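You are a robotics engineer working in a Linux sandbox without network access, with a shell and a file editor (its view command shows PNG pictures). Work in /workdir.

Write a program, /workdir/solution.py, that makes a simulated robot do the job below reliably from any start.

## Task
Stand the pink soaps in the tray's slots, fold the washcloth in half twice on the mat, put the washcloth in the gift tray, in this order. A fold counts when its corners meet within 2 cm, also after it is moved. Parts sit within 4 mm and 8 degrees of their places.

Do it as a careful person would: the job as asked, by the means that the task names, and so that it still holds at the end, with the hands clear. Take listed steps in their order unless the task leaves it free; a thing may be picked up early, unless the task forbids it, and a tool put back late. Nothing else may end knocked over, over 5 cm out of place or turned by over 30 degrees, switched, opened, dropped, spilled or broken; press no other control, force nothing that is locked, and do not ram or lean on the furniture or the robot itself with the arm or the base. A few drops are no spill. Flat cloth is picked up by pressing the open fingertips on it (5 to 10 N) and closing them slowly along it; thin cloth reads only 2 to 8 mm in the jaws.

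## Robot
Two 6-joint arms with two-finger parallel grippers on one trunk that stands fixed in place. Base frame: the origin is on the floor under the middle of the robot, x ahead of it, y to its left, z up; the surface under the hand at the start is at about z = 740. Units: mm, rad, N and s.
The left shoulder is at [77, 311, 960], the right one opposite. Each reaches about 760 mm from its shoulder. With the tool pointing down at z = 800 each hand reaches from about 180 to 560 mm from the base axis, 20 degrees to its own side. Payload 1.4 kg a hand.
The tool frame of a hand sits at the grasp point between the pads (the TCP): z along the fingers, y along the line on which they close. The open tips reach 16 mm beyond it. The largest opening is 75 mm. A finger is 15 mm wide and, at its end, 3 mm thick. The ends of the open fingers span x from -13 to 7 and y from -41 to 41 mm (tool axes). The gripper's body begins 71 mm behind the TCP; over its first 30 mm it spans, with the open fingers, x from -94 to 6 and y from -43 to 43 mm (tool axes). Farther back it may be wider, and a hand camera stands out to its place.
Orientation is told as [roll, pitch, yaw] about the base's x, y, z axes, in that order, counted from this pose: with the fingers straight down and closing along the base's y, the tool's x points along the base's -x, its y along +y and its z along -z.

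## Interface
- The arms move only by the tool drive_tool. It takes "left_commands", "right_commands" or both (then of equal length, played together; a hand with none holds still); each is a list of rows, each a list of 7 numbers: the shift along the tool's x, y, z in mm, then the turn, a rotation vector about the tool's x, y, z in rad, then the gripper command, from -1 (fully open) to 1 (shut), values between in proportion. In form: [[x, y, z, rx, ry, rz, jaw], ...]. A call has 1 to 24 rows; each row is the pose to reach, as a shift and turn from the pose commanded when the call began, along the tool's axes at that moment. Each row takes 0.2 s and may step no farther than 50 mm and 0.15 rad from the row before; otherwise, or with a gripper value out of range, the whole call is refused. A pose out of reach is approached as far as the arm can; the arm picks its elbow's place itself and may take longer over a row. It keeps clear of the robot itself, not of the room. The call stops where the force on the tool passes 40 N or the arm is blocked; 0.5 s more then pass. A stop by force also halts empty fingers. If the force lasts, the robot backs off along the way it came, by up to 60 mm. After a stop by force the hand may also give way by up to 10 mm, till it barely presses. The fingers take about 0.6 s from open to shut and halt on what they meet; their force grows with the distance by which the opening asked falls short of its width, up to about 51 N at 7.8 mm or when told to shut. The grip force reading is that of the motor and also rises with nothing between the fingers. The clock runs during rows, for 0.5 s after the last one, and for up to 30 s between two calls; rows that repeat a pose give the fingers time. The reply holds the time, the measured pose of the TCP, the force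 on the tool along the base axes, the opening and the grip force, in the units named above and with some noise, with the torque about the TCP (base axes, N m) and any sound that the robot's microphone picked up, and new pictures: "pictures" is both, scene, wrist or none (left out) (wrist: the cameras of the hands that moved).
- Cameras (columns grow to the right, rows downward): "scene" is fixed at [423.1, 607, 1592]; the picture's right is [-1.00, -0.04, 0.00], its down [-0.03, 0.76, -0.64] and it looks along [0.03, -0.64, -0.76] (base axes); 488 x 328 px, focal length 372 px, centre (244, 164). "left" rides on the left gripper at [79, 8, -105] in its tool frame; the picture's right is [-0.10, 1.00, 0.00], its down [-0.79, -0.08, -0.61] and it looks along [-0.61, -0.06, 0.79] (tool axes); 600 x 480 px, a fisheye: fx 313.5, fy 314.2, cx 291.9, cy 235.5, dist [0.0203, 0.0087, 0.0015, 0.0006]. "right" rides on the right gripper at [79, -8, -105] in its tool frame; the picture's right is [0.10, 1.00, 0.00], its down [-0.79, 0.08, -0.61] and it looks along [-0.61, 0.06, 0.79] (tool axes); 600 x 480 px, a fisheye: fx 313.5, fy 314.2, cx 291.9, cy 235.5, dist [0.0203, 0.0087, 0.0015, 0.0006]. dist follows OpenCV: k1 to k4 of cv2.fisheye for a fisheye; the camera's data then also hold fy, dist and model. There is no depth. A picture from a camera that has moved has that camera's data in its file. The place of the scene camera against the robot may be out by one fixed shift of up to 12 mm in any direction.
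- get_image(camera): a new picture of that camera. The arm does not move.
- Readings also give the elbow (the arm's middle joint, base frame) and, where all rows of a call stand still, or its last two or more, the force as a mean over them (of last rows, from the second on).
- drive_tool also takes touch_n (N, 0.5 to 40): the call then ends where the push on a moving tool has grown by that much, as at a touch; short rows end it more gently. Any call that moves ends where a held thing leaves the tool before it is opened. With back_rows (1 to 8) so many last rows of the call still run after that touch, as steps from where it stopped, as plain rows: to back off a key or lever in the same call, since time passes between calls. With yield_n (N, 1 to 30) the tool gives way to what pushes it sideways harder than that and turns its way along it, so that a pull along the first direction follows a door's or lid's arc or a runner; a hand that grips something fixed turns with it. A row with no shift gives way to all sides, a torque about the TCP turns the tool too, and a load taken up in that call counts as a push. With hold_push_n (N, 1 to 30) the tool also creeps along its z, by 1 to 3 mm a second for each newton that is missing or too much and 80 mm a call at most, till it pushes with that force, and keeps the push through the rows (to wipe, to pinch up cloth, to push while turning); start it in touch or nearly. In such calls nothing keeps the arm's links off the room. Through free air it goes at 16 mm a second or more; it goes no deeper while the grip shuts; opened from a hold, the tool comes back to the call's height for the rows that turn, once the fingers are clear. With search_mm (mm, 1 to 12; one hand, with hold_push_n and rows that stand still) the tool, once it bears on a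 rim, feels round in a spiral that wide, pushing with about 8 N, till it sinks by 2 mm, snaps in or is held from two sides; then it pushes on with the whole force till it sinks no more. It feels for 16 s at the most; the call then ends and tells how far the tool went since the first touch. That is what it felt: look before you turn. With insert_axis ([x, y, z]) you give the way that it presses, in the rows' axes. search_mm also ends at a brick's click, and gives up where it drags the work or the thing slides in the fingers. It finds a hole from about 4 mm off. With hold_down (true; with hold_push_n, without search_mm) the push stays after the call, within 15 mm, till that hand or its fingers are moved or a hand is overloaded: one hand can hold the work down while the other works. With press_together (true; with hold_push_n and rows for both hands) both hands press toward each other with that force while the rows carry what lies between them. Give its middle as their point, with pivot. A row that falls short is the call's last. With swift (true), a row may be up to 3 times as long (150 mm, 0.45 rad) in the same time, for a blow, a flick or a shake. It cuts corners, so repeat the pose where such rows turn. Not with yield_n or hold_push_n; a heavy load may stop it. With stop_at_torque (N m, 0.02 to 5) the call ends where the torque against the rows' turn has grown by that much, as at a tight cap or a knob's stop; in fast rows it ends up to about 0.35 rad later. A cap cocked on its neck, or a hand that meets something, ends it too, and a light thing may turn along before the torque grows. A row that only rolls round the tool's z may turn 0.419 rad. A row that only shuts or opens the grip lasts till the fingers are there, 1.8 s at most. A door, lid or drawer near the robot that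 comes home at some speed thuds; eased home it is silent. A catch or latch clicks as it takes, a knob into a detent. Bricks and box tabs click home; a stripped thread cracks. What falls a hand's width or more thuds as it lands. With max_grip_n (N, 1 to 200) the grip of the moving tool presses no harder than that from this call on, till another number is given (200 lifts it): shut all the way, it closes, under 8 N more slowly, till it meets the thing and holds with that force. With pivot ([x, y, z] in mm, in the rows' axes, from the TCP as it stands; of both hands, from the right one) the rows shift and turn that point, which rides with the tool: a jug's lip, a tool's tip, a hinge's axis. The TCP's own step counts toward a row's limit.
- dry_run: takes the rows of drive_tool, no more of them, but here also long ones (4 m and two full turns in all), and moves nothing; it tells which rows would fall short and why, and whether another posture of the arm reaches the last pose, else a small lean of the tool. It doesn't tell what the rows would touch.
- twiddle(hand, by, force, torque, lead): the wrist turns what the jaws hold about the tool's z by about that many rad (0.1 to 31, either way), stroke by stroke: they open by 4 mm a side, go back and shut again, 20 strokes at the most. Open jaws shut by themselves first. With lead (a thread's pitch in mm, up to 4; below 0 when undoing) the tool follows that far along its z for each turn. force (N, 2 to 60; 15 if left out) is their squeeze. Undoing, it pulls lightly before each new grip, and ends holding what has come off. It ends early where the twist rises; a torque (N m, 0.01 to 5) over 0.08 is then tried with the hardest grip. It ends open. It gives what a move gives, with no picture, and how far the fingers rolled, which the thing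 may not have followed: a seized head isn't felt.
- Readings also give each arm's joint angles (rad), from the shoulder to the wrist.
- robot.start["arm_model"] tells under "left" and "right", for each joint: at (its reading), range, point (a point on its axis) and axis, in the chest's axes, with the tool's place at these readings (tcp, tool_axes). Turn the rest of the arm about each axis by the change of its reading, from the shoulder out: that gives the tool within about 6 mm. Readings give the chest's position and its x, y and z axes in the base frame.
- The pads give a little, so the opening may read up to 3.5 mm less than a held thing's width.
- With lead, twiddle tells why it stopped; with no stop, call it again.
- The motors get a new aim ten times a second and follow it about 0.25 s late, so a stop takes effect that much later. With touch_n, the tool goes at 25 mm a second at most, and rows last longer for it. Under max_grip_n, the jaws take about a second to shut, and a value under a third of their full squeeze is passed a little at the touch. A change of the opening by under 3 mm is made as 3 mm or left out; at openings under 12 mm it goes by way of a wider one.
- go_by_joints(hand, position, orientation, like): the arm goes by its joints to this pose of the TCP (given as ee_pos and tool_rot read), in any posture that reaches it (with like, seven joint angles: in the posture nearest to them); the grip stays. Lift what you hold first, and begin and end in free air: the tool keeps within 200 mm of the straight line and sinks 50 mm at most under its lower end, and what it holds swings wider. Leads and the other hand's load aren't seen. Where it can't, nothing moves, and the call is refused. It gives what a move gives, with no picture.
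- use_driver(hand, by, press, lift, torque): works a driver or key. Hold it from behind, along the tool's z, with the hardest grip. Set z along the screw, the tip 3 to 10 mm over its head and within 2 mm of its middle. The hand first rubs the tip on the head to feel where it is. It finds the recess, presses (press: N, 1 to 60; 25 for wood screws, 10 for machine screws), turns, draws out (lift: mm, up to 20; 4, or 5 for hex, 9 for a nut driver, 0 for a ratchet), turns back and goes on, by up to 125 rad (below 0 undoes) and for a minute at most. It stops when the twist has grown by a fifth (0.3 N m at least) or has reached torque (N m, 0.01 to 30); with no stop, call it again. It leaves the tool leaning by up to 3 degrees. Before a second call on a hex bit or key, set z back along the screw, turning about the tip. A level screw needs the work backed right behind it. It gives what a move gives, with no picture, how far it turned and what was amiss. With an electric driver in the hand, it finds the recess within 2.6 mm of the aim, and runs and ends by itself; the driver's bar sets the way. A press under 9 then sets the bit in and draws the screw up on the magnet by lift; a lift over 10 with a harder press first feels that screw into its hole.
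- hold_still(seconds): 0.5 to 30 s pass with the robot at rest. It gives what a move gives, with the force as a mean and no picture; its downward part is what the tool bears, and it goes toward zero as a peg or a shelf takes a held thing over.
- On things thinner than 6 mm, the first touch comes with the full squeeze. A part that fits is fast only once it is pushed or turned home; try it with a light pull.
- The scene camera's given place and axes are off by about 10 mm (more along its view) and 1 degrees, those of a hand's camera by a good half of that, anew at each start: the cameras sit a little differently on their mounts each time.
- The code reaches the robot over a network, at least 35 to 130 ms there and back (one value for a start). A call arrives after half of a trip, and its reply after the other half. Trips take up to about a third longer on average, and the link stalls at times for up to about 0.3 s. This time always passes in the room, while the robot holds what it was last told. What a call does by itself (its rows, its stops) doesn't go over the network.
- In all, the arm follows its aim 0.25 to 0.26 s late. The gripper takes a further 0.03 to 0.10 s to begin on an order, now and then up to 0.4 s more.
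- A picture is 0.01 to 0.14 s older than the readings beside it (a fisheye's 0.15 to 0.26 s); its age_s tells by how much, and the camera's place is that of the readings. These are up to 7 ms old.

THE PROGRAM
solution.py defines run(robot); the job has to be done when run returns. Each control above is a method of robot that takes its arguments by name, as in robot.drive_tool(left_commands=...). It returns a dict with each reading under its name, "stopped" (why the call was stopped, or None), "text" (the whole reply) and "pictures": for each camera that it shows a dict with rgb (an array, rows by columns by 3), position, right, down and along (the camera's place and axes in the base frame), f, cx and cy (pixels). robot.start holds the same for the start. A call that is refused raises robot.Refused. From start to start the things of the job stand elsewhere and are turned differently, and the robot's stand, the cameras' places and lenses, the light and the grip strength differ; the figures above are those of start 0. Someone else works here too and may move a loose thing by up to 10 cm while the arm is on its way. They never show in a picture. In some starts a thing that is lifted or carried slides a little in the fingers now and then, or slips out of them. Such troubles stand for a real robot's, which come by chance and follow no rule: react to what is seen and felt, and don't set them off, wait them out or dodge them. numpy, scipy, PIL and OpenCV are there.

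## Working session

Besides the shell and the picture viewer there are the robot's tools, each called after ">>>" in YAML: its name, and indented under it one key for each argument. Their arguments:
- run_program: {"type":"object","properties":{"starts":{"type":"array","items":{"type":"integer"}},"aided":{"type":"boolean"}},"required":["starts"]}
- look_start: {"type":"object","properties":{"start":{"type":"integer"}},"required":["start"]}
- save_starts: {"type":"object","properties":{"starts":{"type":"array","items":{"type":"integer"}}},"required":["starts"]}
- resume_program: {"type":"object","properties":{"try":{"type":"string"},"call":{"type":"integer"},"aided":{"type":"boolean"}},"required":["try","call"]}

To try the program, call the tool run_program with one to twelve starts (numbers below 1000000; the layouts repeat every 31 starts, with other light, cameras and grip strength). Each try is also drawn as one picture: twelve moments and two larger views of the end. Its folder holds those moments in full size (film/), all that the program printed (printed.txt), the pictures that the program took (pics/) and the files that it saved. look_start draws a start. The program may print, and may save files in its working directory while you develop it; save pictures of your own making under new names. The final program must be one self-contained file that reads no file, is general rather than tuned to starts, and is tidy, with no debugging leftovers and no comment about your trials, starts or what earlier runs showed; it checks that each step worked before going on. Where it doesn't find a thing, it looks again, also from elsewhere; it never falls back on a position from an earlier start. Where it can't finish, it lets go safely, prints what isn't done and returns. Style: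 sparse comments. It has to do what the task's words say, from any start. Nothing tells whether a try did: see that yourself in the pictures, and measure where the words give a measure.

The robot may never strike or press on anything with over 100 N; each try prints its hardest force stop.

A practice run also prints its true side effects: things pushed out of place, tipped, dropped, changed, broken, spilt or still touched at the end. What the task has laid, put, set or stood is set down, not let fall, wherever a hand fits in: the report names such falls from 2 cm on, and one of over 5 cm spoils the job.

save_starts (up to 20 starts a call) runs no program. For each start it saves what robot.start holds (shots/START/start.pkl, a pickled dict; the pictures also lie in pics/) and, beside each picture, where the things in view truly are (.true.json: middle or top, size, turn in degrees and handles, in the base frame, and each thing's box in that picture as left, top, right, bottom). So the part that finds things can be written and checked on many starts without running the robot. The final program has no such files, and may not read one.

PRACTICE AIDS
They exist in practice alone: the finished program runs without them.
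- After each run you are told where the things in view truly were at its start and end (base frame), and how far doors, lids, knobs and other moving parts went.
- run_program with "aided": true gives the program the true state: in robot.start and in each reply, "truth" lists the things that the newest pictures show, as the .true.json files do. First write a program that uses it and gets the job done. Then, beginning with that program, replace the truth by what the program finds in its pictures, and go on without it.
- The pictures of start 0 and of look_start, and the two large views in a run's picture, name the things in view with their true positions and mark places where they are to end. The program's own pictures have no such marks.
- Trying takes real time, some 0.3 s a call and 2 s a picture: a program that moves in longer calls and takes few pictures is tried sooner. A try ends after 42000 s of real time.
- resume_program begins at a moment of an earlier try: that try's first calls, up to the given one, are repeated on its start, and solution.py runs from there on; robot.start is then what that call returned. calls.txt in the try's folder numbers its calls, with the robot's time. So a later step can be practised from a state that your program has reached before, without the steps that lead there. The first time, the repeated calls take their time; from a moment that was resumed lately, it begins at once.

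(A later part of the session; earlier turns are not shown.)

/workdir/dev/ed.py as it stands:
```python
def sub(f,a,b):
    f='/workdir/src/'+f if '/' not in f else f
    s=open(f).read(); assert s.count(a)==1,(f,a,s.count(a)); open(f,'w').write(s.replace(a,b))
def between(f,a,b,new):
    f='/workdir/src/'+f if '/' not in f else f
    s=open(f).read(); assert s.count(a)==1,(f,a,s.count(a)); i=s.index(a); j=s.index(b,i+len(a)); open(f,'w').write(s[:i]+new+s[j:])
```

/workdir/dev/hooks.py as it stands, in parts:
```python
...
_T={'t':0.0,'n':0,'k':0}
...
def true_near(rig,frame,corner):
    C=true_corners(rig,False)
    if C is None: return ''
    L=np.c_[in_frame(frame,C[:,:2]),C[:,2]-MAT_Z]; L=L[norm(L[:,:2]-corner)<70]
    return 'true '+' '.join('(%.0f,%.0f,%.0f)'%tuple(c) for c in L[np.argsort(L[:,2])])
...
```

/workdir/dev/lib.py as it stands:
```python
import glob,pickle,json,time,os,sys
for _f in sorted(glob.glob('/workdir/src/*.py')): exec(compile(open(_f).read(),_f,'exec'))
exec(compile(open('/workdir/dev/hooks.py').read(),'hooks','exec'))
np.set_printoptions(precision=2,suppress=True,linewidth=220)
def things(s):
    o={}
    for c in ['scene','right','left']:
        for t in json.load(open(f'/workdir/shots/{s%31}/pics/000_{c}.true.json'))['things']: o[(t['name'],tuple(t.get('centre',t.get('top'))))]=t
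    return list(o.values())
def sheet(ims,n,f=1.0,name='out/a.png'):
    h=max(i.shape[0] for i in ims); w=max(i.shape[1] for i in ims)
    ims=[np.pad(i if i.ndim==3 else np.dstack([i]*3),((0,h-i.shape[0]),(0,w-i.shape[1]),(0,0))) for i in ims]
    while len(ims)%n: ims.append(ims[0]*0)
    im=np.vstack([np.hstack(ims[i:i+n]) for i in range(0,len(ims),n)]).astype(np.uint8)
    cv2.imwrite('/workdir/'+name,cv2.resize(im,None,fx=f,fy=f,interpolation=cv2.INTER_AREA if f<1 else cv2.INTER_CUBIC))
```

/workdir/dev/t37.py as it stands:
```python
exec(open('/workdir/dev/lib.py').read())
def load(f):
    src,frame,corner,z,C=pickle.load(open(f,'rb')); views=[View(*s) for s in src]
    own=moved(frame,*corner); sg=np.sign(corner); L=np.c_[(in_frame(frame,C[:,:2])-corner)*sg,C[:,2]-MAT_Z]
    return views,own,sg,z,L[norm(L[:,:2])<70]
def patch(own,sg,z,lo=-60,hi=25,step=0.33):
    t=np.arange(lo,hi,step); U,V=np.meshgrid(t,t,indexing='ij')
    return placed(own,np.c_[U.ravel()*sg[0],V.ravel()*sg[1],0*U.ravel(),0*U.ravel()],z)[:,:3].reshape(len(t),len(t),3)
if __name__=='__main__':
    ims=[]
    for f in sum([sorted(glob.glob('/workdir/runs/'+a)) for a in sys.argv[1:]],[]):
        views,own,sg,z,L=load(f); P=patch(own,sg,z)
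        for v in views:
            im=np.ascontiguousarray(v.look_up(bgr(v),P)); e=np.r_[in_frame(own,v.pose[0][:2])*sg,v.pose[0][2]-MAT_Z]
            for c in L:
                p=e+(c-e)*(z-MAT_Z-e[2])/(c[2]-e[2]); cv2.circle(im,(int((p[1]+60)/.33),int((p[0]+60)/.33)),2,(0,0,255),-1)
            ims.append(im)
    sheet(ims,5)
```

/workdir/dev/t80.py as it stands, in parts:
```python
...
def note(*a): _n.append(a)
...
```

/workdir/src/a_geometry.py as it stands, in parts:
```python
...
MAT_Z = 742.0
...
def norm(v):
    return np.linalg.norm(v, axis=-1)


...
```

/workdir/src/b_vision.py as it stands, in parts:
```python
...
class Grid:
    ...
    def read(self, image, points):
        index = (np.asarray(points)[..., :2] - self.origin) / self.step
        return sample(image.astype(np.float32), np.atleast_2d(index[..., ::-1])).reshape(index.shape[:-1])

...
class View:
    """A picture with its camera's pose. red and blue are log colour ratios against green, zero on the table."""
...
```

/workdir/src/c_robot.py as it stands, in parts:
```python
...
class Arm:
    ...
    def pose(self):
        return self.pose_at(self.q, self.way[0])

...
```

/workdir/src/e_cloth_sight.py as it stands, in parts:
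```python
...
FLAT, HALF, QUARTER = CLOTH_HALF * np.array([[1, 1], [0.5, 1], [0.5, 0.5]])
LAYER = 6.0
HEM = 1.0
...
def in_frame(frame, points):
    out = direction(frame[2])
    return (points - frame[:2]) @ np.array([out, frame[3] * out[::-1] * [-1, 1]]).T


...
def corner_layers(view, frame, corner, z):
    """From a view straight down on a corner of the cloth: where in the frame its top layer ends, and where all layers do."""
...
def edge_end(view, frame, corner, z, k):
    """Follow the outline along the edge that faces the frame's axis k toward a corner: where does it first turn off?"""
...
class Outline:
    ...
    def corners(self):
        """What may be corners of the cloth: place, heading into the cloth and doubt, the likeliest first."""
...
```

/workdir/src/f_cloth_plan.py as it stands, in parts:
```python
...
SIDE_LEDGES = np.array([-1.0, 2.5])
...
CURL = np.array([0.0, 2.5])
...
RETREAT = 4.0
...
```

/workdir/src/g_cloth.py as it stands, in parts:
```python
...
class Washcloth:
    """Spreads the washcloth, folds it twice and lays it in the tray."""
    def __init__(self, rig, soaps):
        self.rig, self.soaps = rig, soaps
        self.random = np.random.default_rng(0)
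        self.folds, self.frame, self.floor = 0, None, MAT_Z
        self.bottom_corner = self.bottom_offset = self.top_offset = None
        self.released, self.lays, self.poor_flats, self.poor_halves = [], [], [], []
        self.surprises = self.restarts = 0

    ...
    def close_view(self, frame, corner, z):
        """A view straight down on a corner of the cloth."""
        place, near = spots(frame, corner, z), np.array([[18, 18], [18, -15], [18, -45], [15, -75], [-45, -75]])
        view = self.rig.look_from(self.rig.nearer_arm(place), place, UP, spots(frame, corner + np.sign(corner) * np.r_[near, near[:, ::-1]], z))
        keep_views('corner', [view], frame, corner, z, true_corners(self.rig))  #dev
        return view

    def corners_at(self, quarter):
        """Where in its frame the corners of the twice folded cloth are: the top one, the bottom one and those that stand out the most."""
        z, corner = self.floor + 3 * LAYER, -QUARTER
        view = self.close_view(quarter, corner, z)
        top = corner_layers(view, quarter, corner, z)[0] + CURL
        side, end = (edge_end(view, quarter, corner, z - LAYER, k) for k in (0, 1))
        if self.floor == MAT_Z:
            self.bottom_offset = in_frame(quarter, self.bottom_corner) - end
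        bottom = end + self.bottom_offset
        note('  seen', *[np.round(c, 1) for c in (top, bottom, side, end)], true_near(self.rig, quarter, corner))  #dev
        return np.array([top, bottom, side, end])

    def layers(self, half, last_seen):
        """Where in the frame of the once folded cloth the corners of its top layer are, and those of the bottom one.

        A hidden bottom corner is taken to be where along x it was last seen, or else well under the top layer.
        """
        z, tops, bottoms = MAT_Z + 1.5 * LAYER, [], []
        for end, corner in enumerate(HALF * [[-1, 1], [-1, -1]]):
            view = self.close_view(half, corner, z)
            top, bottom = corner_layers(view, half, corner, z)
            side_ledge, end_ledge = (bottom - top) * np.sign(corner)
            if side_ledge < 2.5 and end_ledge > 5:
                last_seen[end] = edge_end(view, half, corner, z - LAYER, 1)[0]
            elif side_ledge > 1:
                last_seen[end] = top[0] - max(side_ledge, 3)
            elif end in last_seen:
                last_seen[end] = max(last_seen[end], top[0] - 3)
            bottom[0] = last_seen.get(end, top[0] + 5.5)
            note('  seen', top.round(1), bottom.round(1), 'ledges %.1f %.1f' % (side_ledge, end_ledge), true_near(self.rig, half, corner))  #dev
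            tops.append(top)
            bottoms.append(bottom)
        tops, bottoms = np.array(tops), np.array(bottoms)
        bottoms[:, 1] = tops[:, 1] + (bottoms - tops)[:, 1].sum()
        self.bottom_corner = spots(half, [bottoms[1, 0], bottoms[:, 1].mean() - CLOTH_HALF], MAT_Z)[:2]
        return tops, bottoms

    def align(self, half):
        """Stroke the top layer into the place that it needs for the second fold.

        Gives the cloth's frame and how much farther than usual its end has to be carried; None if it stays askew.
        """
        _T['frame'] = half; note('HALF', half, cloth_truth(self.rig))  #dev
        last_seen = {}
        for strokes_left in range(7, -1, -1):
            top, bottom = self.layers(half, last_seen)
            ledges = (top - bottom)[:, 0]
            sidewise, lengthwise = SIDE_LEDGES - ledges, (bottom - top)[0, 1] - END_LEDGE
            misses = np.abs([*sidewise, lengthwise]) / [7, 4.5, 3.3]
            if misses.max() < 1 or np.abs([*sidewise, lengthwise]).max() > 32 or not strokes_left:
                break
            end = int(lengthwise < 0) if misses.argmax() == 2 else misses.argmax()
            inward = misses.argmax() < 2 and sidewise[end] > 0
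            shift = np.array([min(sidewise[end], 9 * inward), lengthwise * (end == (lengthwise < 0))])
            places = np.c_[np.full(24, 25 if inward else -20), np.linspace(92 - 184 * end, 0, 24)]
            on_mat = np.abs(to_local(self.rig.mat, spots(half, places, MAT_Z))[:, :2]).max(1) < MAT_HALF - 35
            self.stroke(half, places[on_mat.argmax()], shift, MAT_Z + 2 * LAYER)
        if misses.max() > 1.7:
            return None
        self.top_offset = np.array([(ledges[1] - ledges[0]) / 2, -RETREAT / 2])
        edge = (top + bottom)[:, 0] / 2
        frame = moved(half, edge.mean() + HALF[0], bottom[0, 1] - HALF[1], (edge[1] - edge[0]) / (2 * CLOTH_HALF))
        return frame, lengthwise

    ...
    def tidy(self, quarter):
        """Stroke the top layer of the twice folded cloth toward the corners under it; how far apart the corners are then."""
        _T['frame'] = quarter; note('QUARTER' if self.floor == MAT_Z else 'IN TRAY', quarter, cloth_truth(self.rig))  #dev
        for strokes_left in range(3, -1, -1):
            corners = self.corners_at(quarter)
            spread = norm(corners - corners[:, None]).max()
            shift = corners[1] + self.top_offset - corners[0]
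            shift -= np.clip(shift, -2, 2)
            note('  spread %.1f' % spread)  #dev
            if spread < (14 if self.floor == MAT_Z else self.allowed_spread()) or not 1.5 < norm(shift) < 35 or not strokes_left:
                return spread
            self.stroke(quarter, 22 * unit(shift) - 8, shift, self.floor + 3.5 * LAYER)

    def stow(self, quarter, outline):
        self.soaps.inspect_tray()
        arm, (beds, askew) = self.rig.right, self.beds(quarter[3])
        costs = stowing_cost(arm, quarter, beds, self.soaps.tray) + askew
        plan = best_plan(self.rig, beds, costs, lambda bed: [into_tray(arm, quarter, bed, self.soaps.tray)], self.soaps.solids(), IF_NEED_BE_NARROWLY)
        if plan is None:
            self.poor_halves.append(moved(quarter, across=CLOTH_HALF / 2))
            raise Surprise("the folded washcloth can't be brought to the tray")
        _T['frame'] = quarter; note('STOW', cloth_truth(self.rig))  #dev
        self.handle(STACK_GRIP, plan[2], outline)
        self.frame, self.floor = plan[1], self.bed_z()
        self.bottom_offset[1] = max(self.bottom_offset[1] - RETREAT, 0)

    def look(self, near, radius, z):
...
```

View /workdir/runs/081_start42/film.png

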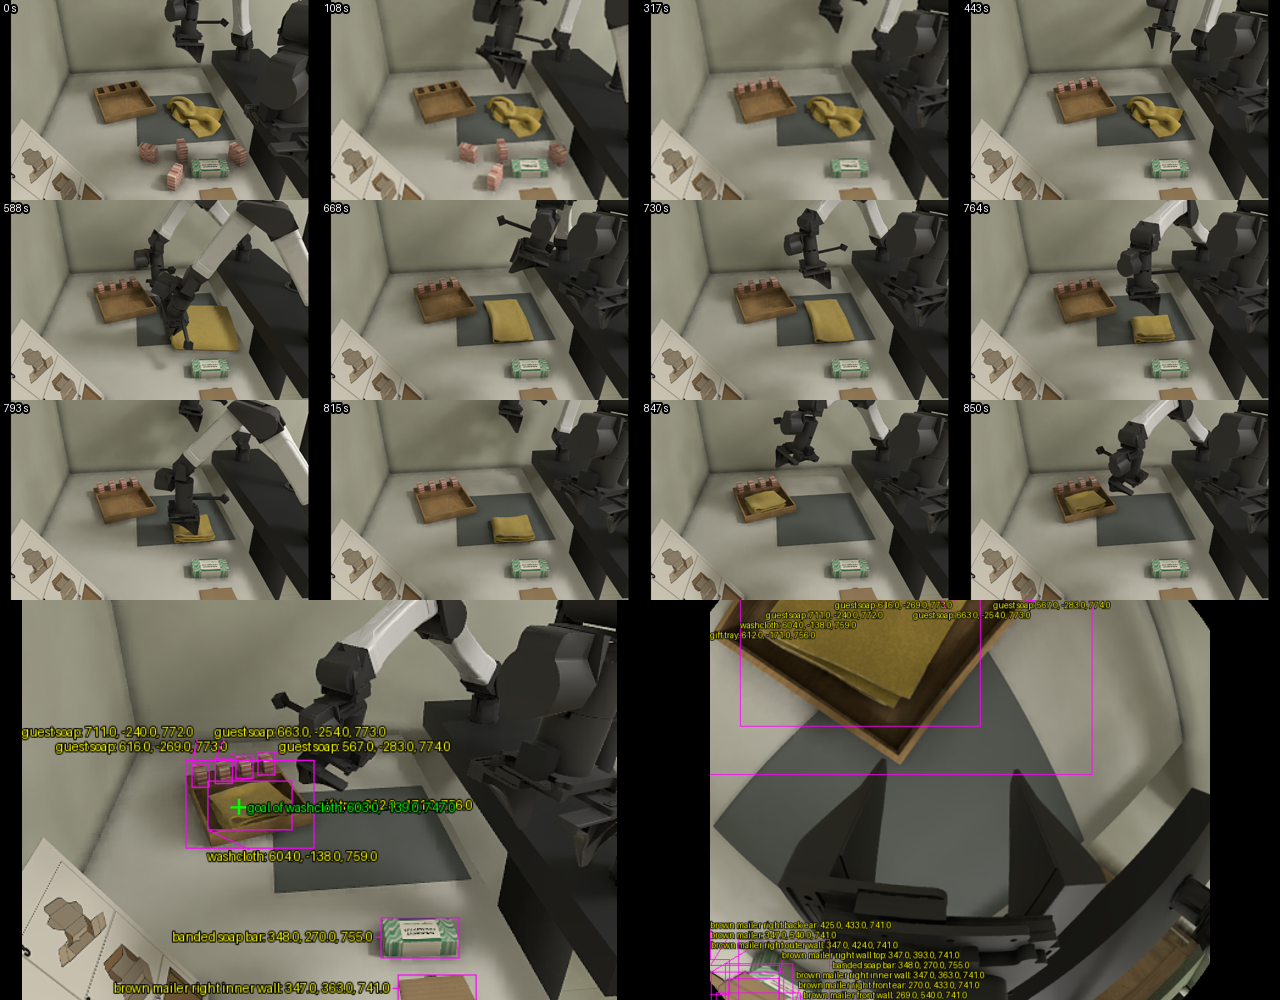

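```bash
cd /workdir; cat dev/t83.py; for r in 075 079 080 081; do for f in runs/${r}_*/log.txt; do awk -v n=$f '/folded\?/{fl=$0} /\] STOW/{st=$0} /\] IN TRAY/{print n; print "   ",st; print "   ",fl; print "   ",$0; getline; while ($0 !~ /seen/ && (getline)>0); print "   ",$0}' $f | cut -c1-190; done; done
```

```text
# quarter corner views: measured against true
exec(open('/workdir/dev/t37.py').read().split("if __name__")[0])
E=[]
for f in sum([sorted(glob.glob('/workdir/runs/%s*/k*_corner.pkl'%a)) for a in sys.argv[1:]],[]):
    src,frame,corner,z,C=pickle.load(open(f,'rb'))
    if C is None or abs(corner[1])>100: continue
    view=View(*src[0]); L=np.c_[in_frame(frame,C[:,:2]),C[:,2]-MAT_Z]; L=L[np.argsort(L[:,2])]
    try:
        top,(side,end)=corner_layers(view,frame,corner,z)[0],(edge_end(view,frame,corner,z-LAYER,k) for k in (0,1))
    except Surprise as s: print(f[14:],s); continue
    P=np.array([top,L[0,:2],side,end]); sp=norm(P-P[:,None]).max(); tr=norm(L[:,None,:2]-L[:,:2]).max()
    T1=L[np.argmax(L[:,1]+0.3*L[:,2])]; far=L[L[:,1].argmin()]
    E.append([*(top-T1[:2]),*(end-far[:2]),sp-tr,T1[2],z-MAT_Z])
    if abs(sp-tr)>3.2: print(f[14:-11],'z%.0f'%(z-MAT_Z),'spread %.1f true %.1f'%(sp,tr),'top',top.round(),'side',side.round(),'end',end.round(),'|',' '.join('(%.0f,%.0f,%.0f)'%tuple(c) for c in L))
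E=np.array(E); print(len(E)); print(np.percentile(E,[5,25,50,75,95],axis=0).round(1))
runs/075_start34/log.txt
    [380 688s] STOW C (-58,-74,11) (-57,-73,16) (-57,-58,28) (-63,-66,3) span 16
    [402 722s]   folded? [ 562.72 -331.05    6.97   -1.  ] [-0.08  0.28  4.92  2.92] [[-1.0, 2.0], [-2.0, 2.0], [0.0, 6.0], [2.0, 5.0]]
    [403 722s] IN TRAY [ 562.72 -331.05    6.97   -1.  ] C (-70,-71,18) (-65,-66,21) (-64,-53,33) (-71,-68,10) span 19
    [406 724s]   seen [-68.8 -54.8] [-81.2 -61.6] [-75.4 -71.4] [-75.9 -71.6] true (-71,-68,10) (-70,-71,18) (-65,-66,21) (-64,-53,33)
runs/075_start37/log.txt
    [399 722s] STOW C (-64,-71,3) (-66,-62,27) (-62,-75,19) (-65,-75,8) span 14
    [421 759s]   folded? [ 567.43 -400.03    6.08   -1.  ] [ 0.14  0.06  2.14 -4.88] [[-1.0, 2.0], [-2.0, 2.0], [-0.0, 3.0], [-6.0, -3.0]]
    [422 759s] IN TRAY [ 567.43 -400.03    6.08   -1.  ] C (-69,-64,8) (-77,-52,30) (-74,-63,23) (-70,-67,13) span 17
    [425 761s]   seen [-74.5 -52.5] [-65.9 -63.4] [-72.4 -64.6] [-67.6 -67.6] true (-69,-64,8) (-70,-67,13) (-74,-63,23) (-77,-52,30)
runs/075_start45/log.txt
    [413 740s] STOW C (-62,-67,3) (-64,-60,32) (-64,-69,17) (-63,-74,6) span 14
    [433 771s]   folded? [ 489.88 -284.07    3.79    1.  ] [ 0.34 -0.05 -9.17  2.44] [[-2.0, 1.0], [-3.0, 2.0], [-10.0, -6.0], [2.0, 5.0]]
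    [434 771s] IN TRAY [ 489.88 -284.07    3.79    1.  ] C (-73,-63,8) (-61,-55,35) (-66,-65,22) (-65,-72,12) span 17
    [437 774s]   seen [-60.8 -54.8] [-61.7 -58.5] [-68.9 -62.1] [-62.9 -70.6] true (-73,-63,8) (-65,-72,12) (-66,-65,22) (-61,-55,35)
runs/075_start53/log.txt
    [404 741s] STOW C (-63,-62,3) (-62,-58,25) (-59,-70,17) (-64,-66,12) span 13
    [426 777s]   folded? [ 178.66 -511.27    5.14   -1.  ] [ 0.   -0.14 -2.14 -1.53] [[-2.0, 2.0], [-1.0, 4.0], [-5.0, -2.0], [-2.0, 1.0]]
    [427 777s] IN TRAY [ 178.66 -511.27    5.14   -1.  ] C (-63,-69,8) (-66,-59,29) (-62,-74,22) (-66,-67,16) span 15
    [430 781s]   seen [-64.  -55.2] [-64.7 -58.9] [-66.1 -61.9] [-61.6 -68.9] true (-63,-69,8) (-66,-67,16) (-62,-74,22) (-66,-59,29)
runs/079_start55/log.txt
    [863 1688s] STOW C (-68,-82,5) (-68,-79,11) (-69,-66,27) (-63,-70,1) span 16
    [884 1724s]   folded? [ 475.97 -243.85    0.02   -1.  ] [ 0.2   0.22 -2.2   1.53] [[-4.0, 2.0], [-2.0, 3.0], [-4.0, -0.0], [-2.0, 4.0]]
    [885 1724s] IN TRAY [ 475.97 -243.85    0.02   -1.  ] C (-67,-71,14) (-66,-72,19) (-65,-62,34) (-60,-61,8) span 12
    [888 1728s]   seen [-63.5 -62.4] [-63.4 -60.3] [-67.4 -71.4] [-66.9 -70.9] true (-60,-61,8) (-67,-71,14) (-66,-72,19) (-65,-62,34)
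runs/079_start62/log.txt
    [532 985s] STOW C (-69,-85,3) (-74,-71,11) (-71,-69,22) (-54,-72,1) span 20
    [552 1017s]   folded? [ 498.76 -289.91   -0.13   -1.  ] [-0.24  0.03  5.67 -2.14] [[-1.0, 2.0], [-1.0, 3.0], [3.0, 7.0], [-7.0, 2.0]]
    [553 1017s] IN TRAY [ 498.76 -289.91   -0.13   -1.  ] C (-69,-72,11) (-75,-64,17) (-73,-57,28) (-55,-64,8) span 20
    [556 1019s]   seen [-75.1 -55.8] [-70.1 -60. ] [-76.9 -61.4] [-71.4 -70.6] true (-55,-64,8) (-69,-72,11) (-75,-64,17) (-73,-57,28)
runs/079_start64/log.txt
    [545 964s] STOW C (-64,-76,12) (-59,-84,1) (-64,-73,1) (-63,-73,20) span 12
    [566 998s]   folded? [ 455.89 -305.57   -0.21   -1.  ] [-0.17 -0.56 -0.09 -1.27] [[-4.0, 6.0], [-2.0, 4.0], [-2.0, 1.0], [-5.0, 2.0]]
    [567 998s] IN TRAY [ 455.89 -305.57   -0.21   -1.  ] C (-64,-70,17) (-64,-73,8) (-67,-60,8) (-59,-65,25) span 13
    [570 1001s]   seen [-61.5 -61.5] [-72.6 -61. ] [-65.9 -69.1] [-65.6 -69.1] true (-64,-73,8) (-67,-60,8) (-64,-70,17) (-59,-65,25)
runs/079_start71/log.txt
    [388 692s] STOW C (-62,-75,9) (-63,-76,15) (-58,-70,26) (-64,-61,2) span 15
    [409 729s]   folded? [ 518.85 -212.7    -0.02   -1.  ] [-0.12 -0.05 -0.06  3.01] [[-1.0, 2.0], [-3.0, 3.0], [-2.0, 1.0], [-1.0, 6.0]]
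    [410 729s] IN TRAY [ 518.85 -212.7    -0.02   -1.  ] C (-67,-72,17) (-68,-73,22) (-65,-64,33) (-69,-61,9) span 12
    [413 731s]   seen [-68. -64.] [-65.9 -64.3] [-68.4 -72.9] [-68.4 -72.1] true (-69,-61,9) (-67,-72,17) (-68,-73,22) (-65,-64,33)
runs/079_start77/log.txt
    [602 1260s] STOW C (-69,-65,20) (-64,-75,17) (-68,-66,6) (-66,-61,32) span 15
    [622 1289s]   folded? [ 573.36 -165.15    3.69    1.  ] [ 0.19 -0.38 -0.56  4.09] [[-2.0, 2.0], [-1.0, 2.0], [-2.0, 2.0], [-1.0, 6.0]]
    [623 1289s] IN TRAY [ 573.36 -165.15    3.69    1.  ] C (-66,-62,24) (-62,-74,20) (-67,-67,10) (-60,-57,35) span 17
    [626 1292s]   seen [-62.6 -58.1] [-64.3 -62.7] [-67.1 -60.1] [-62.9 -72.6] true (-67,-67,10) (-62,-74,20) (-66,-62,24) (-60,-57,35)
runs/080_start86/log.txt
    [433 836s] STOW C (-61,-67,15) (-58,-58,24) (-66,-57,1) (-55,-66,5) span 15
    [454 870s]   folded? [ 487.96 -259.82   -0.06   -1.  ] [ 0.08 -0.05  6.52  1.27] [[-3.0, 2.0], [-2.0, 6.0], [6.0, 7.0], [1.0, 2.0]]
    [455 870s] IN TRAY [ 487.96 -259.82   -0.06   -1.  ] C (-68,-68,22) (-66,-61,31) (-76,-59,8) (-64,-68,11) span 15
    [458 873s]   seen [-67.8 -57.5] [-70.6 -57.9] [-75.6 -55.9] [-67.6 -66.9] true (-76,-59,8) (-64,-68,11) (-68,-68,22) (-66,-61,31)
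runs/080_start93/log.txt
    [1448 2752s] STOW C (-69,-63,22) (-75,-61,29) (-74,-59,1) (-70,-69,4) span 12
    [1468 2784s]   folded? [ 481.14 -306.06   -0.13   -1.  ] [ 0.02 -0.02 -0.33 -1.86] [[-1.0, 2.0], [-1.0, 1.0], [-5.0, 1.0], [-3.0, -0.0]]
    [1469 2784s] IN TRAY [ 481.14 -306.06   -0.13   -1.  ] C (-63,-62,29) (-70,-60,37) (-60,-68,8) (-61,-70,13) span 13
    [1472 2788s]   seen [-72.  -57.1] [-66.9 -58.9] [-73.6 -57.6] [-63.9 -67.6] true (-60,-68,8) (-61,-70,13) (-63,-62,29) (-70,-60,37)
runs/080_start99/log.txt
    [627 1181s] STOW C (-67,-67,24) (-72,-63,1) (-62,-76,5) (-62,-74,19) span 16
    [647 1212s]   folded? [ 570.82 -399.49    6.09   -1.  ] [-0.03 -0.08  7.25 -1.38] [[-2.0, 1.0], [-1.0, 2.0], [6.0, 8.0], [-6.0, 1.0]]
    [648 1212s] IN TRAY [ 570.82 -399.49    6.09   -1.  ] C (-75,-59,29) (-75,-66,7) (-71,-70,13) (-68,-70,25) span 13
    [651 1214s]   seen [-73.1 -54.4] [-71.  -55.2] [-73.1 -63.9] [-67.9 -66.4] true (-75,-66,7) (-71,-70,13) (-68,-70,25) (-75,-59,29)
runs/081_start42/log.txt
    [267 815s] STOW C (-65,-73,13) (-70,-65,3) (-68,-65,27) (-70,-71,19) span 10
    [287 847s]   folded? [ 610.78 -139.47    0.37   -1.  ] [-0.06  0.11  5.61 -4.64] [[-1.0, 1.0], [-2.0, 3.0], [3.0, 6.0], [-6.0, -4.0]]
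    [288 847s] IN TRAY [ 610.78 -139.47    0.37   -1.  ] C (-67,-66,19) (-71,-66,8) (-81,-52,32) (-74,-64,25) span 20
    [291 850s]   seen [-85.2 -48.5] [-77.9 -59.5] [-85.9 -49.6] [-78.1 -62.6] true (-71,-66,8) (-67,-66,19) (-74,-64,25) (-81,-52,32)
```

```bash
cd /workdir; cat > dev/t88.py <<'EOF'
# quarter corner views: error against slant
exec(open('/workdir/dev/t37.py').read().split("if __name__")[0])
E=[]
for f in sum([sorted(glob.glob('/workdir/runs/%s*/k*_corner.pkl'%a)) for a in sys.argv[1:]],[]):
    src,frame,corner,z,C=pickle.load(open(f,'rb'))
    if C is None or abs(corner[1])>100: continue
    view=View(*src[0]); L=np.c_[in_frame(frame,C[:,:2]),C[:,2]-MAT_Z]; L=L[np.argsort(L[:,2])]
    e=view.pose[0]; sl=(in_frame(frame,e[:2])-corner)/(e[2]-z)
    try:
        top,(side,end)=corner_layers(view,frame,corner,z)[0],(edge_end(view,frame,corner,z-LAYER,k) for k in (0,1))
    except Surprise as s: print(f[14:],s); continue
    T1=L[3]; far=L[L[:,1].argmin()]
    E.append([*sl,*(top-T1[:2]),*(end-far[:2]),T1[2]-(z-MAT_Z),far[2]-(z-MAT_Z-LAYER)])
    if norm(sl)>0.12: print(f[14:-11],np.round(E[-1],2))
E=np.array(E); print(len(E)); print(np.percentile(E,[5,25,50,75,95],axis=0).round(1))
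for k in (0,1): print(np.polyfit(E[:,k],E[:,2+k],1),np.polyfit(E[:,k],E[:,4+k],1))
EOF
python3 dev/t88.py 075 079 080 081
```

```text
079_start73/k210_corner.pkl a corner of the washcloth can't be made out
81
[[-0.1 -0.1 -4.3 -5.5 -4.6 -3.8  4.  -9. ]
 [-0.  -0.  -2.1 -3.3 -1.9 -1.7  6.2 -5. ]
 [-0.   0.   0.2 -1.7 -0.7 -0.3  9.   0. ]
 [ 0.   0.   1.4 -0.5  0.3  0.6 11.   3. ]
 [ 0.1  0.1  4.   1.3  1.7  3.4 14.   7.8]]
[-18.67  -0.29] [-9.94 -1.09]
[-5.84 -1.87] [ 3.52 -0.47]
```

```bash
cd /workdir; cat > /tmp/p.py <<'EOF'
exec(open('dev/ed.py').read())
g='src/g_cloth.py'
between(g,"    def corners_at(self, quarter):","    def layers",'''    def corners_at(self, quarter):
        """Where in its frame the corners of the twice folded cloth are: the top one, the bottom one and those between."""
        z, corner = self.floor + 3 * LAYER, -QUARTER
        view = self.close_view(quarter, corner, z)
        top = corner_layers(view, quarter, corner, z)[0] + CURL
        side, end = (edge_end(view, quarter, corner, z - LAYER, k) for k in (0, 1))
        if self.floor == MAT_Z:
            bottom = in_frame(quarter, self.bottom_corner)
            second, self.overhang = np.array([bottom[0] + self.ledges[1], end[1]]), bottom[1] - end[1]
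        else:
            # The lower layers may be hidden, but they can't reach farther from the creases than they are wide.
            second = np.array([max(end[0], corner[0] + HEM), end[1]])
            bottom = second + [-self.ledges[1], max(self.overhang - RETREAT, 0)]
        note('  seen', *[np.round(c, 1) for c in (top, bottom, second, side, end)], true_near(self.rig, quarter, corner))  #dev
        return np.array([top, bottom, second, side, end])

''')
sub(g,"        self.bottom_offset[1] = max(self.bottom_offset[1] - RETREAT, 0)\n","")
sub(g,"self.bottom_corner = self.bottom_offset = self.top_offset = None","self.bottom_corner = self.ledges = self.overhang = None")
sub(g,"""            ledges = (top - bottom)[:, 0]
            sidewise, lengthwise = SIDE_LEDGES - ledges,""","""            self.ledges = (top - bottom)[:, 0]
            sidewise, lengthwise = SIDE_LEDGES - self.ledges,""")
sub(g,"        self.top_offset = np.array([(ledges[1] - ledges[0]) / 2, -RETREAT / 2])\n","")
sub(g,"shift = corners[1] + self.top_offset - corners[0]","shift = corners[1] + np.array([self.ledges[1] - self.ledges[0], -RETREAT]) / 2 - corners[0]")
EOF
python3 /tmp/p.py; cat > exp/e43.py <<'EOF'
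_allowed=Washcloth.allowed_spread
def _once(self):
    if self.floor!=MAT_Z and not _T.get('redone'): return 0
    return _allowed(self)
Washcloth.allowed_spread=_once
_unfold=Washcloth.unfold
def _un(self,*a):
    if self.floor!=MAT_Z: _T['redone']=True; _T['t0']=_T['t']-300
    return _unfold(self,*a)
Washcloth.unfold=_un
EOF
python3 dev/build.py exp/e43.py; grep -n "bottom_offset\|top_offset" src/*.py
```

```text
(no output)
```

>>> run_program:
  starts: [32,39,50]
  aided: true

```text
start 32: the program ran to its end; ended at 2878 s after 1487 calls; force stops 0; side effects: none; picture: runs/082_start32/film.png
truly, at the start (base frame, mm): gift tray middle [568.0, -210.0, 756.0], turned 105.0 degrees; guest soap middle [260.0, 250.0, 767.0], turned -158.0 degrees; guest soap middle [550.0, 205.0, 767.0], turned 150.0 degrees; guest soap middle [629.0, 142.0, 767.0], turned -44.0 degrees; guest soap middle [396.0, 220.0, 767.0], turned -118.0 degrees; washcloth middle [341.0, 23.0, 760.0], its own corners [[354.0, 25.0, 745.0], [429.0, -59.0, 745.0], [221.0, 30.0, 745.0], [346.0, 162.0, 746.0]], 40% lying open; mat top [388.0, 10.0, 742.0], turned -90.0 degrees; gift tray top [577.0, -243.0, 746.0], turned 105.0 degrees; banded soap bar middle [348.0, 320.0, 755.0], turned -4.0 degrees; brown mailer right inner wall middle [347.0, 413.0, 741.0], turned to -0.0 degrees (shut 90.0, open 0.0); brown mailer right wall top middle [347.0, 443.0, 741.0], turned to -0.0 degrees (shut 90.0, open 0.0); brown mailer right outer wall middle [347.0, 474.0, 741.0], turned to -0.0 degrees (shut 90.0, open 0.0); brown mailer right front ear middle [269.0, 483.0, 741.0], turned to -0.0 degrees (shut 90.0, open 0.0); brown mailer right back ear middle [425.0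, 483.0, 741.0], turned to 0.0 degrees (shut 90.0, open 0.0)
truly, at the end (base frame, mm): gift tray middle [596.0, -193.0, 757.0], turned 141.0 degrees; guest soap middle [571.0, -77.0, 774.0], turned 141.0 degrees; guest soap middle [538.0, -115.0, 774.0], turned 141.0 degrees; guest soap middle [507.0, -154.0, 774.0], turned -39.0 degrees; guest soap middle [476.0, -192.0, 774.0], turned 141.0 degrees; washcloth middle [608.0, -192.0, 761.0], its own corners [[527.0, -194.0, 784.0], [528.0, -200.0, 773.0], [519.0, -203.0, 750.0], [522.0, -199.0, 756.0]], 25% lying open; mat top [388.0, 10.0, 742.0], turned -90.0 degrees; gift tray top [622.0, -215.0, 747.0], turned 141.0 degrees; brown mailer right outer wall middle [347.0, 474.0, 741.0], turned to -0.0 degrees (shut 90.0, open 0.0); brown mailer right wall top middle [347.0, 443.0, 741.0], turned to -0.0 degrees (shut 90.0, open 0.0); brown mailer right inner wall middle [347.0, 413.0, 741.0], turned to -0.0 degrees (shut 90.0, open 0.0); brown mailer middle [347.0, 590.0, 741.0], turned -90.0 degrees; banded soap bar middle [348.0, 320.0, 755.0], turned -4.0 degrees; brown mailer right back ear middle [425.0, 483.0, 741.0], turned to 0.0 degrees (shut 90.0, open 0.0); brown mailer back wall middle [426.0, 590.0, 741.0], turned to -0.0 degrees (shut 90.0, open 0.0)
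truly, parts that move: brown mailer right inner wall turns from 90 (shut) to 0 (open) degrees: -0 at the start, -0 to -0 on the way, -0 at the end; brown mailer right wall top turns from 90 (shut) to 0 (open) degrees: -0 at the start, -0 to -0 on the way, -0 at the end; brown mailer right outer wall turns from 90 (shut) to 0 (open) degrees: -0 at the start, -0 to -0 on the way, -0 at the end; brown mailer right front ear turns from 90 (shut) to 0 (open) degrees: -0 at the start, -0 to -0 on the way, -0 at the end; brown mailer right back ear turns from 90 (shut) to 0 (open) degrees: 0 at the start, 0 to 0 on the way, 0 at the end; brown mailer front wall turns from 90 (shut) to 0 (open) degrees: 0 at the start, 0 to 0 on the way, 0 at the end; brown mailer left front ear turns from 90 (shut) to 0 (open) degrees: -0 at the start, -0 to -0 on the way, -0 at the end; brown mailer right lid wing turns from 90 (shut) to 0 (open) degrees: 0 at the start, 0 to 0 on the way, 0 at the end
Done.

start 39: the program ran to its end; ended at 2465 s after 1219 calls; force stops 0; side effects: none; picture: runs/082_start39/film.png
truly, at the start (base frame, mm): gift tray middle [248.0, -549.0, 756.0], turned -159.0 degrees; guest soap middle [515.0, 22.0, 767.0], turned -154.0 degrees; guest soap middle [557.0, -174.0, 767.0], turned -32.0 degrees; guest soap middle [744.0, -294.0, 767.0], turned -80.0 degrees; guest soap middle [609.0, -339.0, 767.0], turned 45.0 degrees; washcloth middle [359.0, -283.0, 760.0], its own corners [[410.0, -317.0, 745.0], [350.0, -385.0, 745.0], [289.0, -199.0, 747.0], [457.0, -164.0, 746.0]], 38% lying open; mat top [387.0, -303.0, 742.0], turned -135.0 degrees; gift tray top [279.0, -536.0, 746.0], turned -159.0 degrees; banded soap bar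 middle [578.0, -55.0, 755.0], turned -49.0 degrees; brown mailer right inner wall middle [644.0, 11.0, 741.0], turned to -0.0 degrees (shut 90.0, open 0.0); brown mailer right front ear middle [638.0, 115.0, 741.0], turned to -0.0 degrees (shut 90.0, open 0.0)
truly, at the end (base frame, mm): gift tray middle [248.0, -548.0, 756.0], turned -159.0 degrees; guest soap middle [150.0, -558.0, 772.0], turned 21.0 degrees; guest soap middle [167.0, -605.0, 772.0], turned -159.0 degrees; guest soap middle [133.0, -511.0, 772.0], turned 21.0 degrees; guest soap middle [185.0, -651.0, 772.0], turned -159.0 degrees; washcloth middle [467.0, -217.0, 752.0], its own corners [[398.0, -383.0, 748.0], [579.0, -277.0, 770.0], [519.0, -103.0, 743.0], [383.0, -214.0, 745.0]], 55% lying open; mat top [387.0, -303.0, 742.0], turned -135.0 degrees; gift tray top [280.0, -536.0, 747.0], turned -159.0 degrees
truly, parts that move: brown mailer right inner wall turns from 90 (shut) to 0 (open) degrees: -0 at the start, -0 to -0 on the way, -0 at the end; brown mailer right front ear turns from 90 (shut) to 0 (open) degrees: -0 at the start, -0 to -0 on the way, -0 at the end; brown mailer right wall top turns from 90 (shut) to 0 (open) degrees: -0 at the start, -0 to -0 on the way, -0 at the end; brown mailer right outer wall turns from 90 (shut) to 0 (open) degrees: -0 at the start, -0 to -0 on the way, -0 at the end; brown mailer right back ear turns from 90 (shut) to 0 (open) degrees: 0 at the start, 0 to 0 on the way, 0 at the end; brown mailer front wall turns from 90 (shut) to 0 (open) degrees: 0 at the start, 0 to 0 on the way, 0 at the end; brown mailer right lid wing turns from 90 (shut) to 0 (open) degrees: 0 at the start, 0 to 0 on the way, 0 at the end; brown mailer back wall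 turns from 90 (shut) to 0 (open) degrees: -0 at the start, -0 to -0 on the way, -0 at the end
Not done: folding the washcloth, laying it in the tray (time limit).

start 50: the program ran to its end; ended at 1547 s after 814 calls; force stops 1, the hardest at 40 N; side effects: none; picture: runs/082_start50/film.png
truly, at the start (base frame, mm): gift tray middle [592.0, -303.0, 756.0], turned 124.0 degrees; guest soap middle [688.0, 168.0, 767.0], turned 155.0 degrees; guest soap middle [394.0, 199.0, 767.0], turned 39.0 degrees; guest soap middle [580.0, 286.0, 767.0], turned -46.0 degrees; guest soap middle [541.0, 206.0, 767.0], turned -91.0 degrees; washcloth middle [441.0, -27.0, 760.0], its own corners [[454.0, -25.0, 745.0], [529.0, -109.0, 745.0], [321.0, -20.0, 745.0], [446.0, 112.0, 746.0]], 40% lying open; mat top [488.0, -40.0, 742.0], turned -90.0 degrees; gift tray top [611.0, -331.0, 746.0], turned 124.0 degrees; brown mailer front wall middle [368.0, 540.0, 741.0], turned to 0.0 degrees (shut 90.0, open 0.0); brown mailer right front ear middle [369.0, 433.0, 741.0], turned to -0.0 degrees (shut 90.0, open 0.0); brown mailer middle [447.0, 540.0, 741.0], turned -90.0 degrees; brown mailer right outer wall middle [447.0, 424.0, 741.0], turned to -0.0 degrees (shut 90.0, open 0.0); brown mailer left front ear middle [369.0, 647.0, 741.0], turned to -0.0 degrees (shut 90.0, open 0.0); brown mailer right wall top middle [447.0, 393.0, 741.0], turned to -0.0 degrees (shut 90.0, open 0.0); brown mailer right inner wall middle [447.0, 363.0, 741.0], turned to -0.0 degrees (shut 90.0, open 0.0); brown mailer left outer wall middle [447.0, 656.0, 741.0], turned to -0.0 degrees (shut 90.0, open 0.0)
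truly, at the end (base frame, mm): gift tray middle [593.0, -303.0, 756.0], turned 124.0 degrees; guest soap middle [478.0, -266.0, 774.0], turned -57.0 degrees; guest soap middle [602.0, -183.0, 774.0], turned -56.0 degrees; guest soap middle [520.0, -239.0, 774.0], turned 123.0 degrees; guest soap middle [560.0, -210.0, 774.0], turned 124.0 degrees; washcloth middle [612.0, -340.0, 759.0], its own corners [[523.0, -330.0, 772.0], [523.0, -336.0, 749.0], [520.0, -325.0, 753.0], [519.0, -325.0, 760.0]], 26% lying open; mat top [488.0, -40.0, 742.0], turned -90.0 degrees; gift tray top [611.0, -331.0, 746.0], turned 124.0 degrees; brown mailer right front ear middle [369.0, 433.0, 741.0], turned to -0.0 degrees (shut 90.0, open 0.0); brown mailer right inner wall middle [447.0, 363.0, 741.0], turned to -0.0 degrees (shut 90.0, open 0.0); brown mailer right wall top middle [447.0, 393.0, 741.0], turned to -0.0 degrees (shut 90.0, open 0.0); brown mailer right outer wall middle [447.0, 424.0, 741.0], turned to -0.0 degrees (shut 90.0, open 0.0); brown mailer front wall middle [368.0, 540.0, 741.0], turned to 0.0 degrees (shut 90.0, open 0.0); banded soap bar middle [448.0, 270.0, 755.0], turned -4.0 degrees; brown mailer middle [447.0, 540.0, 741.0], turned -90.0 degrees; brown mailer right back ear middle [525.0, 433.0, 741.0], turned to 0.0 degrees (shut 90.0, open 0.0)
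truly, parts that move: brown mailer front wall turns from 90 (shut) to 0 (open) degrees: 0 at the start, 0 to 0 on the way, 0 at the end; brown mailer right front ear turns from 90 (shut) to 0 (open) degrees: -0 at the start, -0 to -0 on the way, -0 at the end; brown mailer right outer wall turns from 90 (shut) to 0 (open) degrees: -0 at the start, -0 to -0 on the way, -0 at the end; brown mailer left front ear turns from 90 (shut) to 0 (open) degrees: -0 at the start, -0 to -0 on the way, -0 at the end; brown mailer right wall top turns from 90 (shut) to 0 (open) degrees: -0 at the start, -0 to -0 on the way, -0 at the end; brown mailer right inner wall turns from 90 (shut) to 0 (open) degrees: -0 at the start, -0 to -0 on the way, -0 at the end; brown mailer left outer wall turns from 90 (shut) to 0 (open) degrees: -0 at the start, -0 to -0 on the way, -0 at the end; brown mailer right back ear turns from 90 (shut) to 0 (open) degrees: 0 at the start, 0 to 0 on the way, 0 at the end
Done.
```

```bash
cd /workdir; python3 dev/sum.py 082; python3 dev/t73.py 082
```

```text
082_32 <the tray is no longer where it was> soaps@237/451s Sx5 F1@373 ~x7 F2 Q23 (23.5) ~ (15.6) stow15@601 T19 (19.5) ~ (20.2) ~ (12.3) ~ (17.7) UNFOLD@663 <the washcloth is no longer where it wa> D Sx3 D Sx3 D S F1@912 ~ F2 Q14 (17.1) ~ (15.6) stow14@1023 T27 (26.0) ~ (26.0) ~ <a corner of the washcloth can't be mad> T27 (25.9) ~ (26.0) ~ (25.5) ~ <a corner of the washcloth can't be mad> T27 (26.7) ~ (26.5) ~ (26.8) ~ (28.0) UNFOLD@1179 D Sx2 F1@1283 ~x3 F2 Q9 (10.7) stow9@1416 T19 (23.0) ~ (20.5) ~ <a corner of the washcloth can't be mad> T12 (17.3) DONE 12 z[8, 14, 31, 42]
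082_39 ! <a soap slipped out of the fingers> soaps@184/371s Sx2 JAMMED 3. Dx2 Sx5 F1@431 ! ~x5 F2 Q9 (13.9) stow9@585 T15 (14.6) ~ (14.4) ~ (14.3) ~ (14.9) UNFOLD@646 <the washcloth is no longer where it wa> Dx2 Sx11 F1@986 ~x2 F2 Q17 (19.3) ~ (17.8) ~ (18.3) UNFOLD@1110 D Sx3 ! TROUBLE time limit
082_50 <a soap is no longer where it was> !x2 <a soap is no longer where it was> soaps@261/545s Sx2 F1@322 ! ~x3 F2 Q16 (15.7) ~ (15.0) stow14@468 T26 (27.3) ~ (25.2) ~ (14.3) ~ (9.2) UNFOLD@530 <the washcloth is no longer where it wa> D Sx2 F1@614 ! ~x4 F2 Q17 (20.3) ~ (15.5) stow14@782 T12 (11.6) DONE 12 z[7, 11, 18, 30]
082_32  l -3, 0    h+1 ledge stay  13 carry  15 far  0.3 | press -0.3 z 2.4 F 7.6 slide -2.0 w 6.9 | stay  10 | Tr  10 T2-T1   6 T1 -13 x [8 2 5] was 8 -3 span 23
082_32  l 3, 0     h+1 ledge stay  11 carry  16 far  1.8 | press -0.3 z 2.7 F 7.0 slide -7.5 w 6.6 | stay   9 | Tr  12 T2-T1   3 T1   1 x [ 6 -4  2] was 8 -6 span 13
082_32  l 0, 10    h-1 ledge stay  11 carry  12 far -1.3 | press -2.2 z 3.5 F 5.5 slide -2.5 w 7.9 | stay   6 | Tr   7 T2-T1   7 T1  -1 x [-2 -2  1] was -1 -3 span 8
082_39  r 15, 0    h-1 ledge stay   8 carry  12 far -2.0 | press -1.0 z 2.6 F 7.4 slide -7.8 w 7.6 | stay   8 | Tr   8 T2-T1   9 T1   0 x [5 1 3] was 5 -8 span 9
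082_39  r 13, 0    h-1 ledge stay  14 carry  13 far  0.5 | press -0.6 z 3.0 F 6.3 slide -5.5 w 7.8 | stay  12 | Tr  11 T2-T1  11 T1   6 x [4 2 3] was 5 -5 span 17
082_50  r 0, 10    h-1 ledge stay  11 carry  15 far  2.3 | press  1.3 z 4.0 F 8.6 slide -1.8 w 6.2 | stay   8 | Tr  10 T2-T1   6 T1  -4 x [ 7 -4 -1] was 8 -3 span 16
082_50  r 1, 10    h-1 ledge stay  12 carry   9 far -1.9 | press  0.7 z 4.3 F 6.5 slide -1.9 w 6.2 | stay   9 | Tr   9 T2-T1  13 T1  -8 x [ 1 -2 -1] was 2 -2 span 17
```

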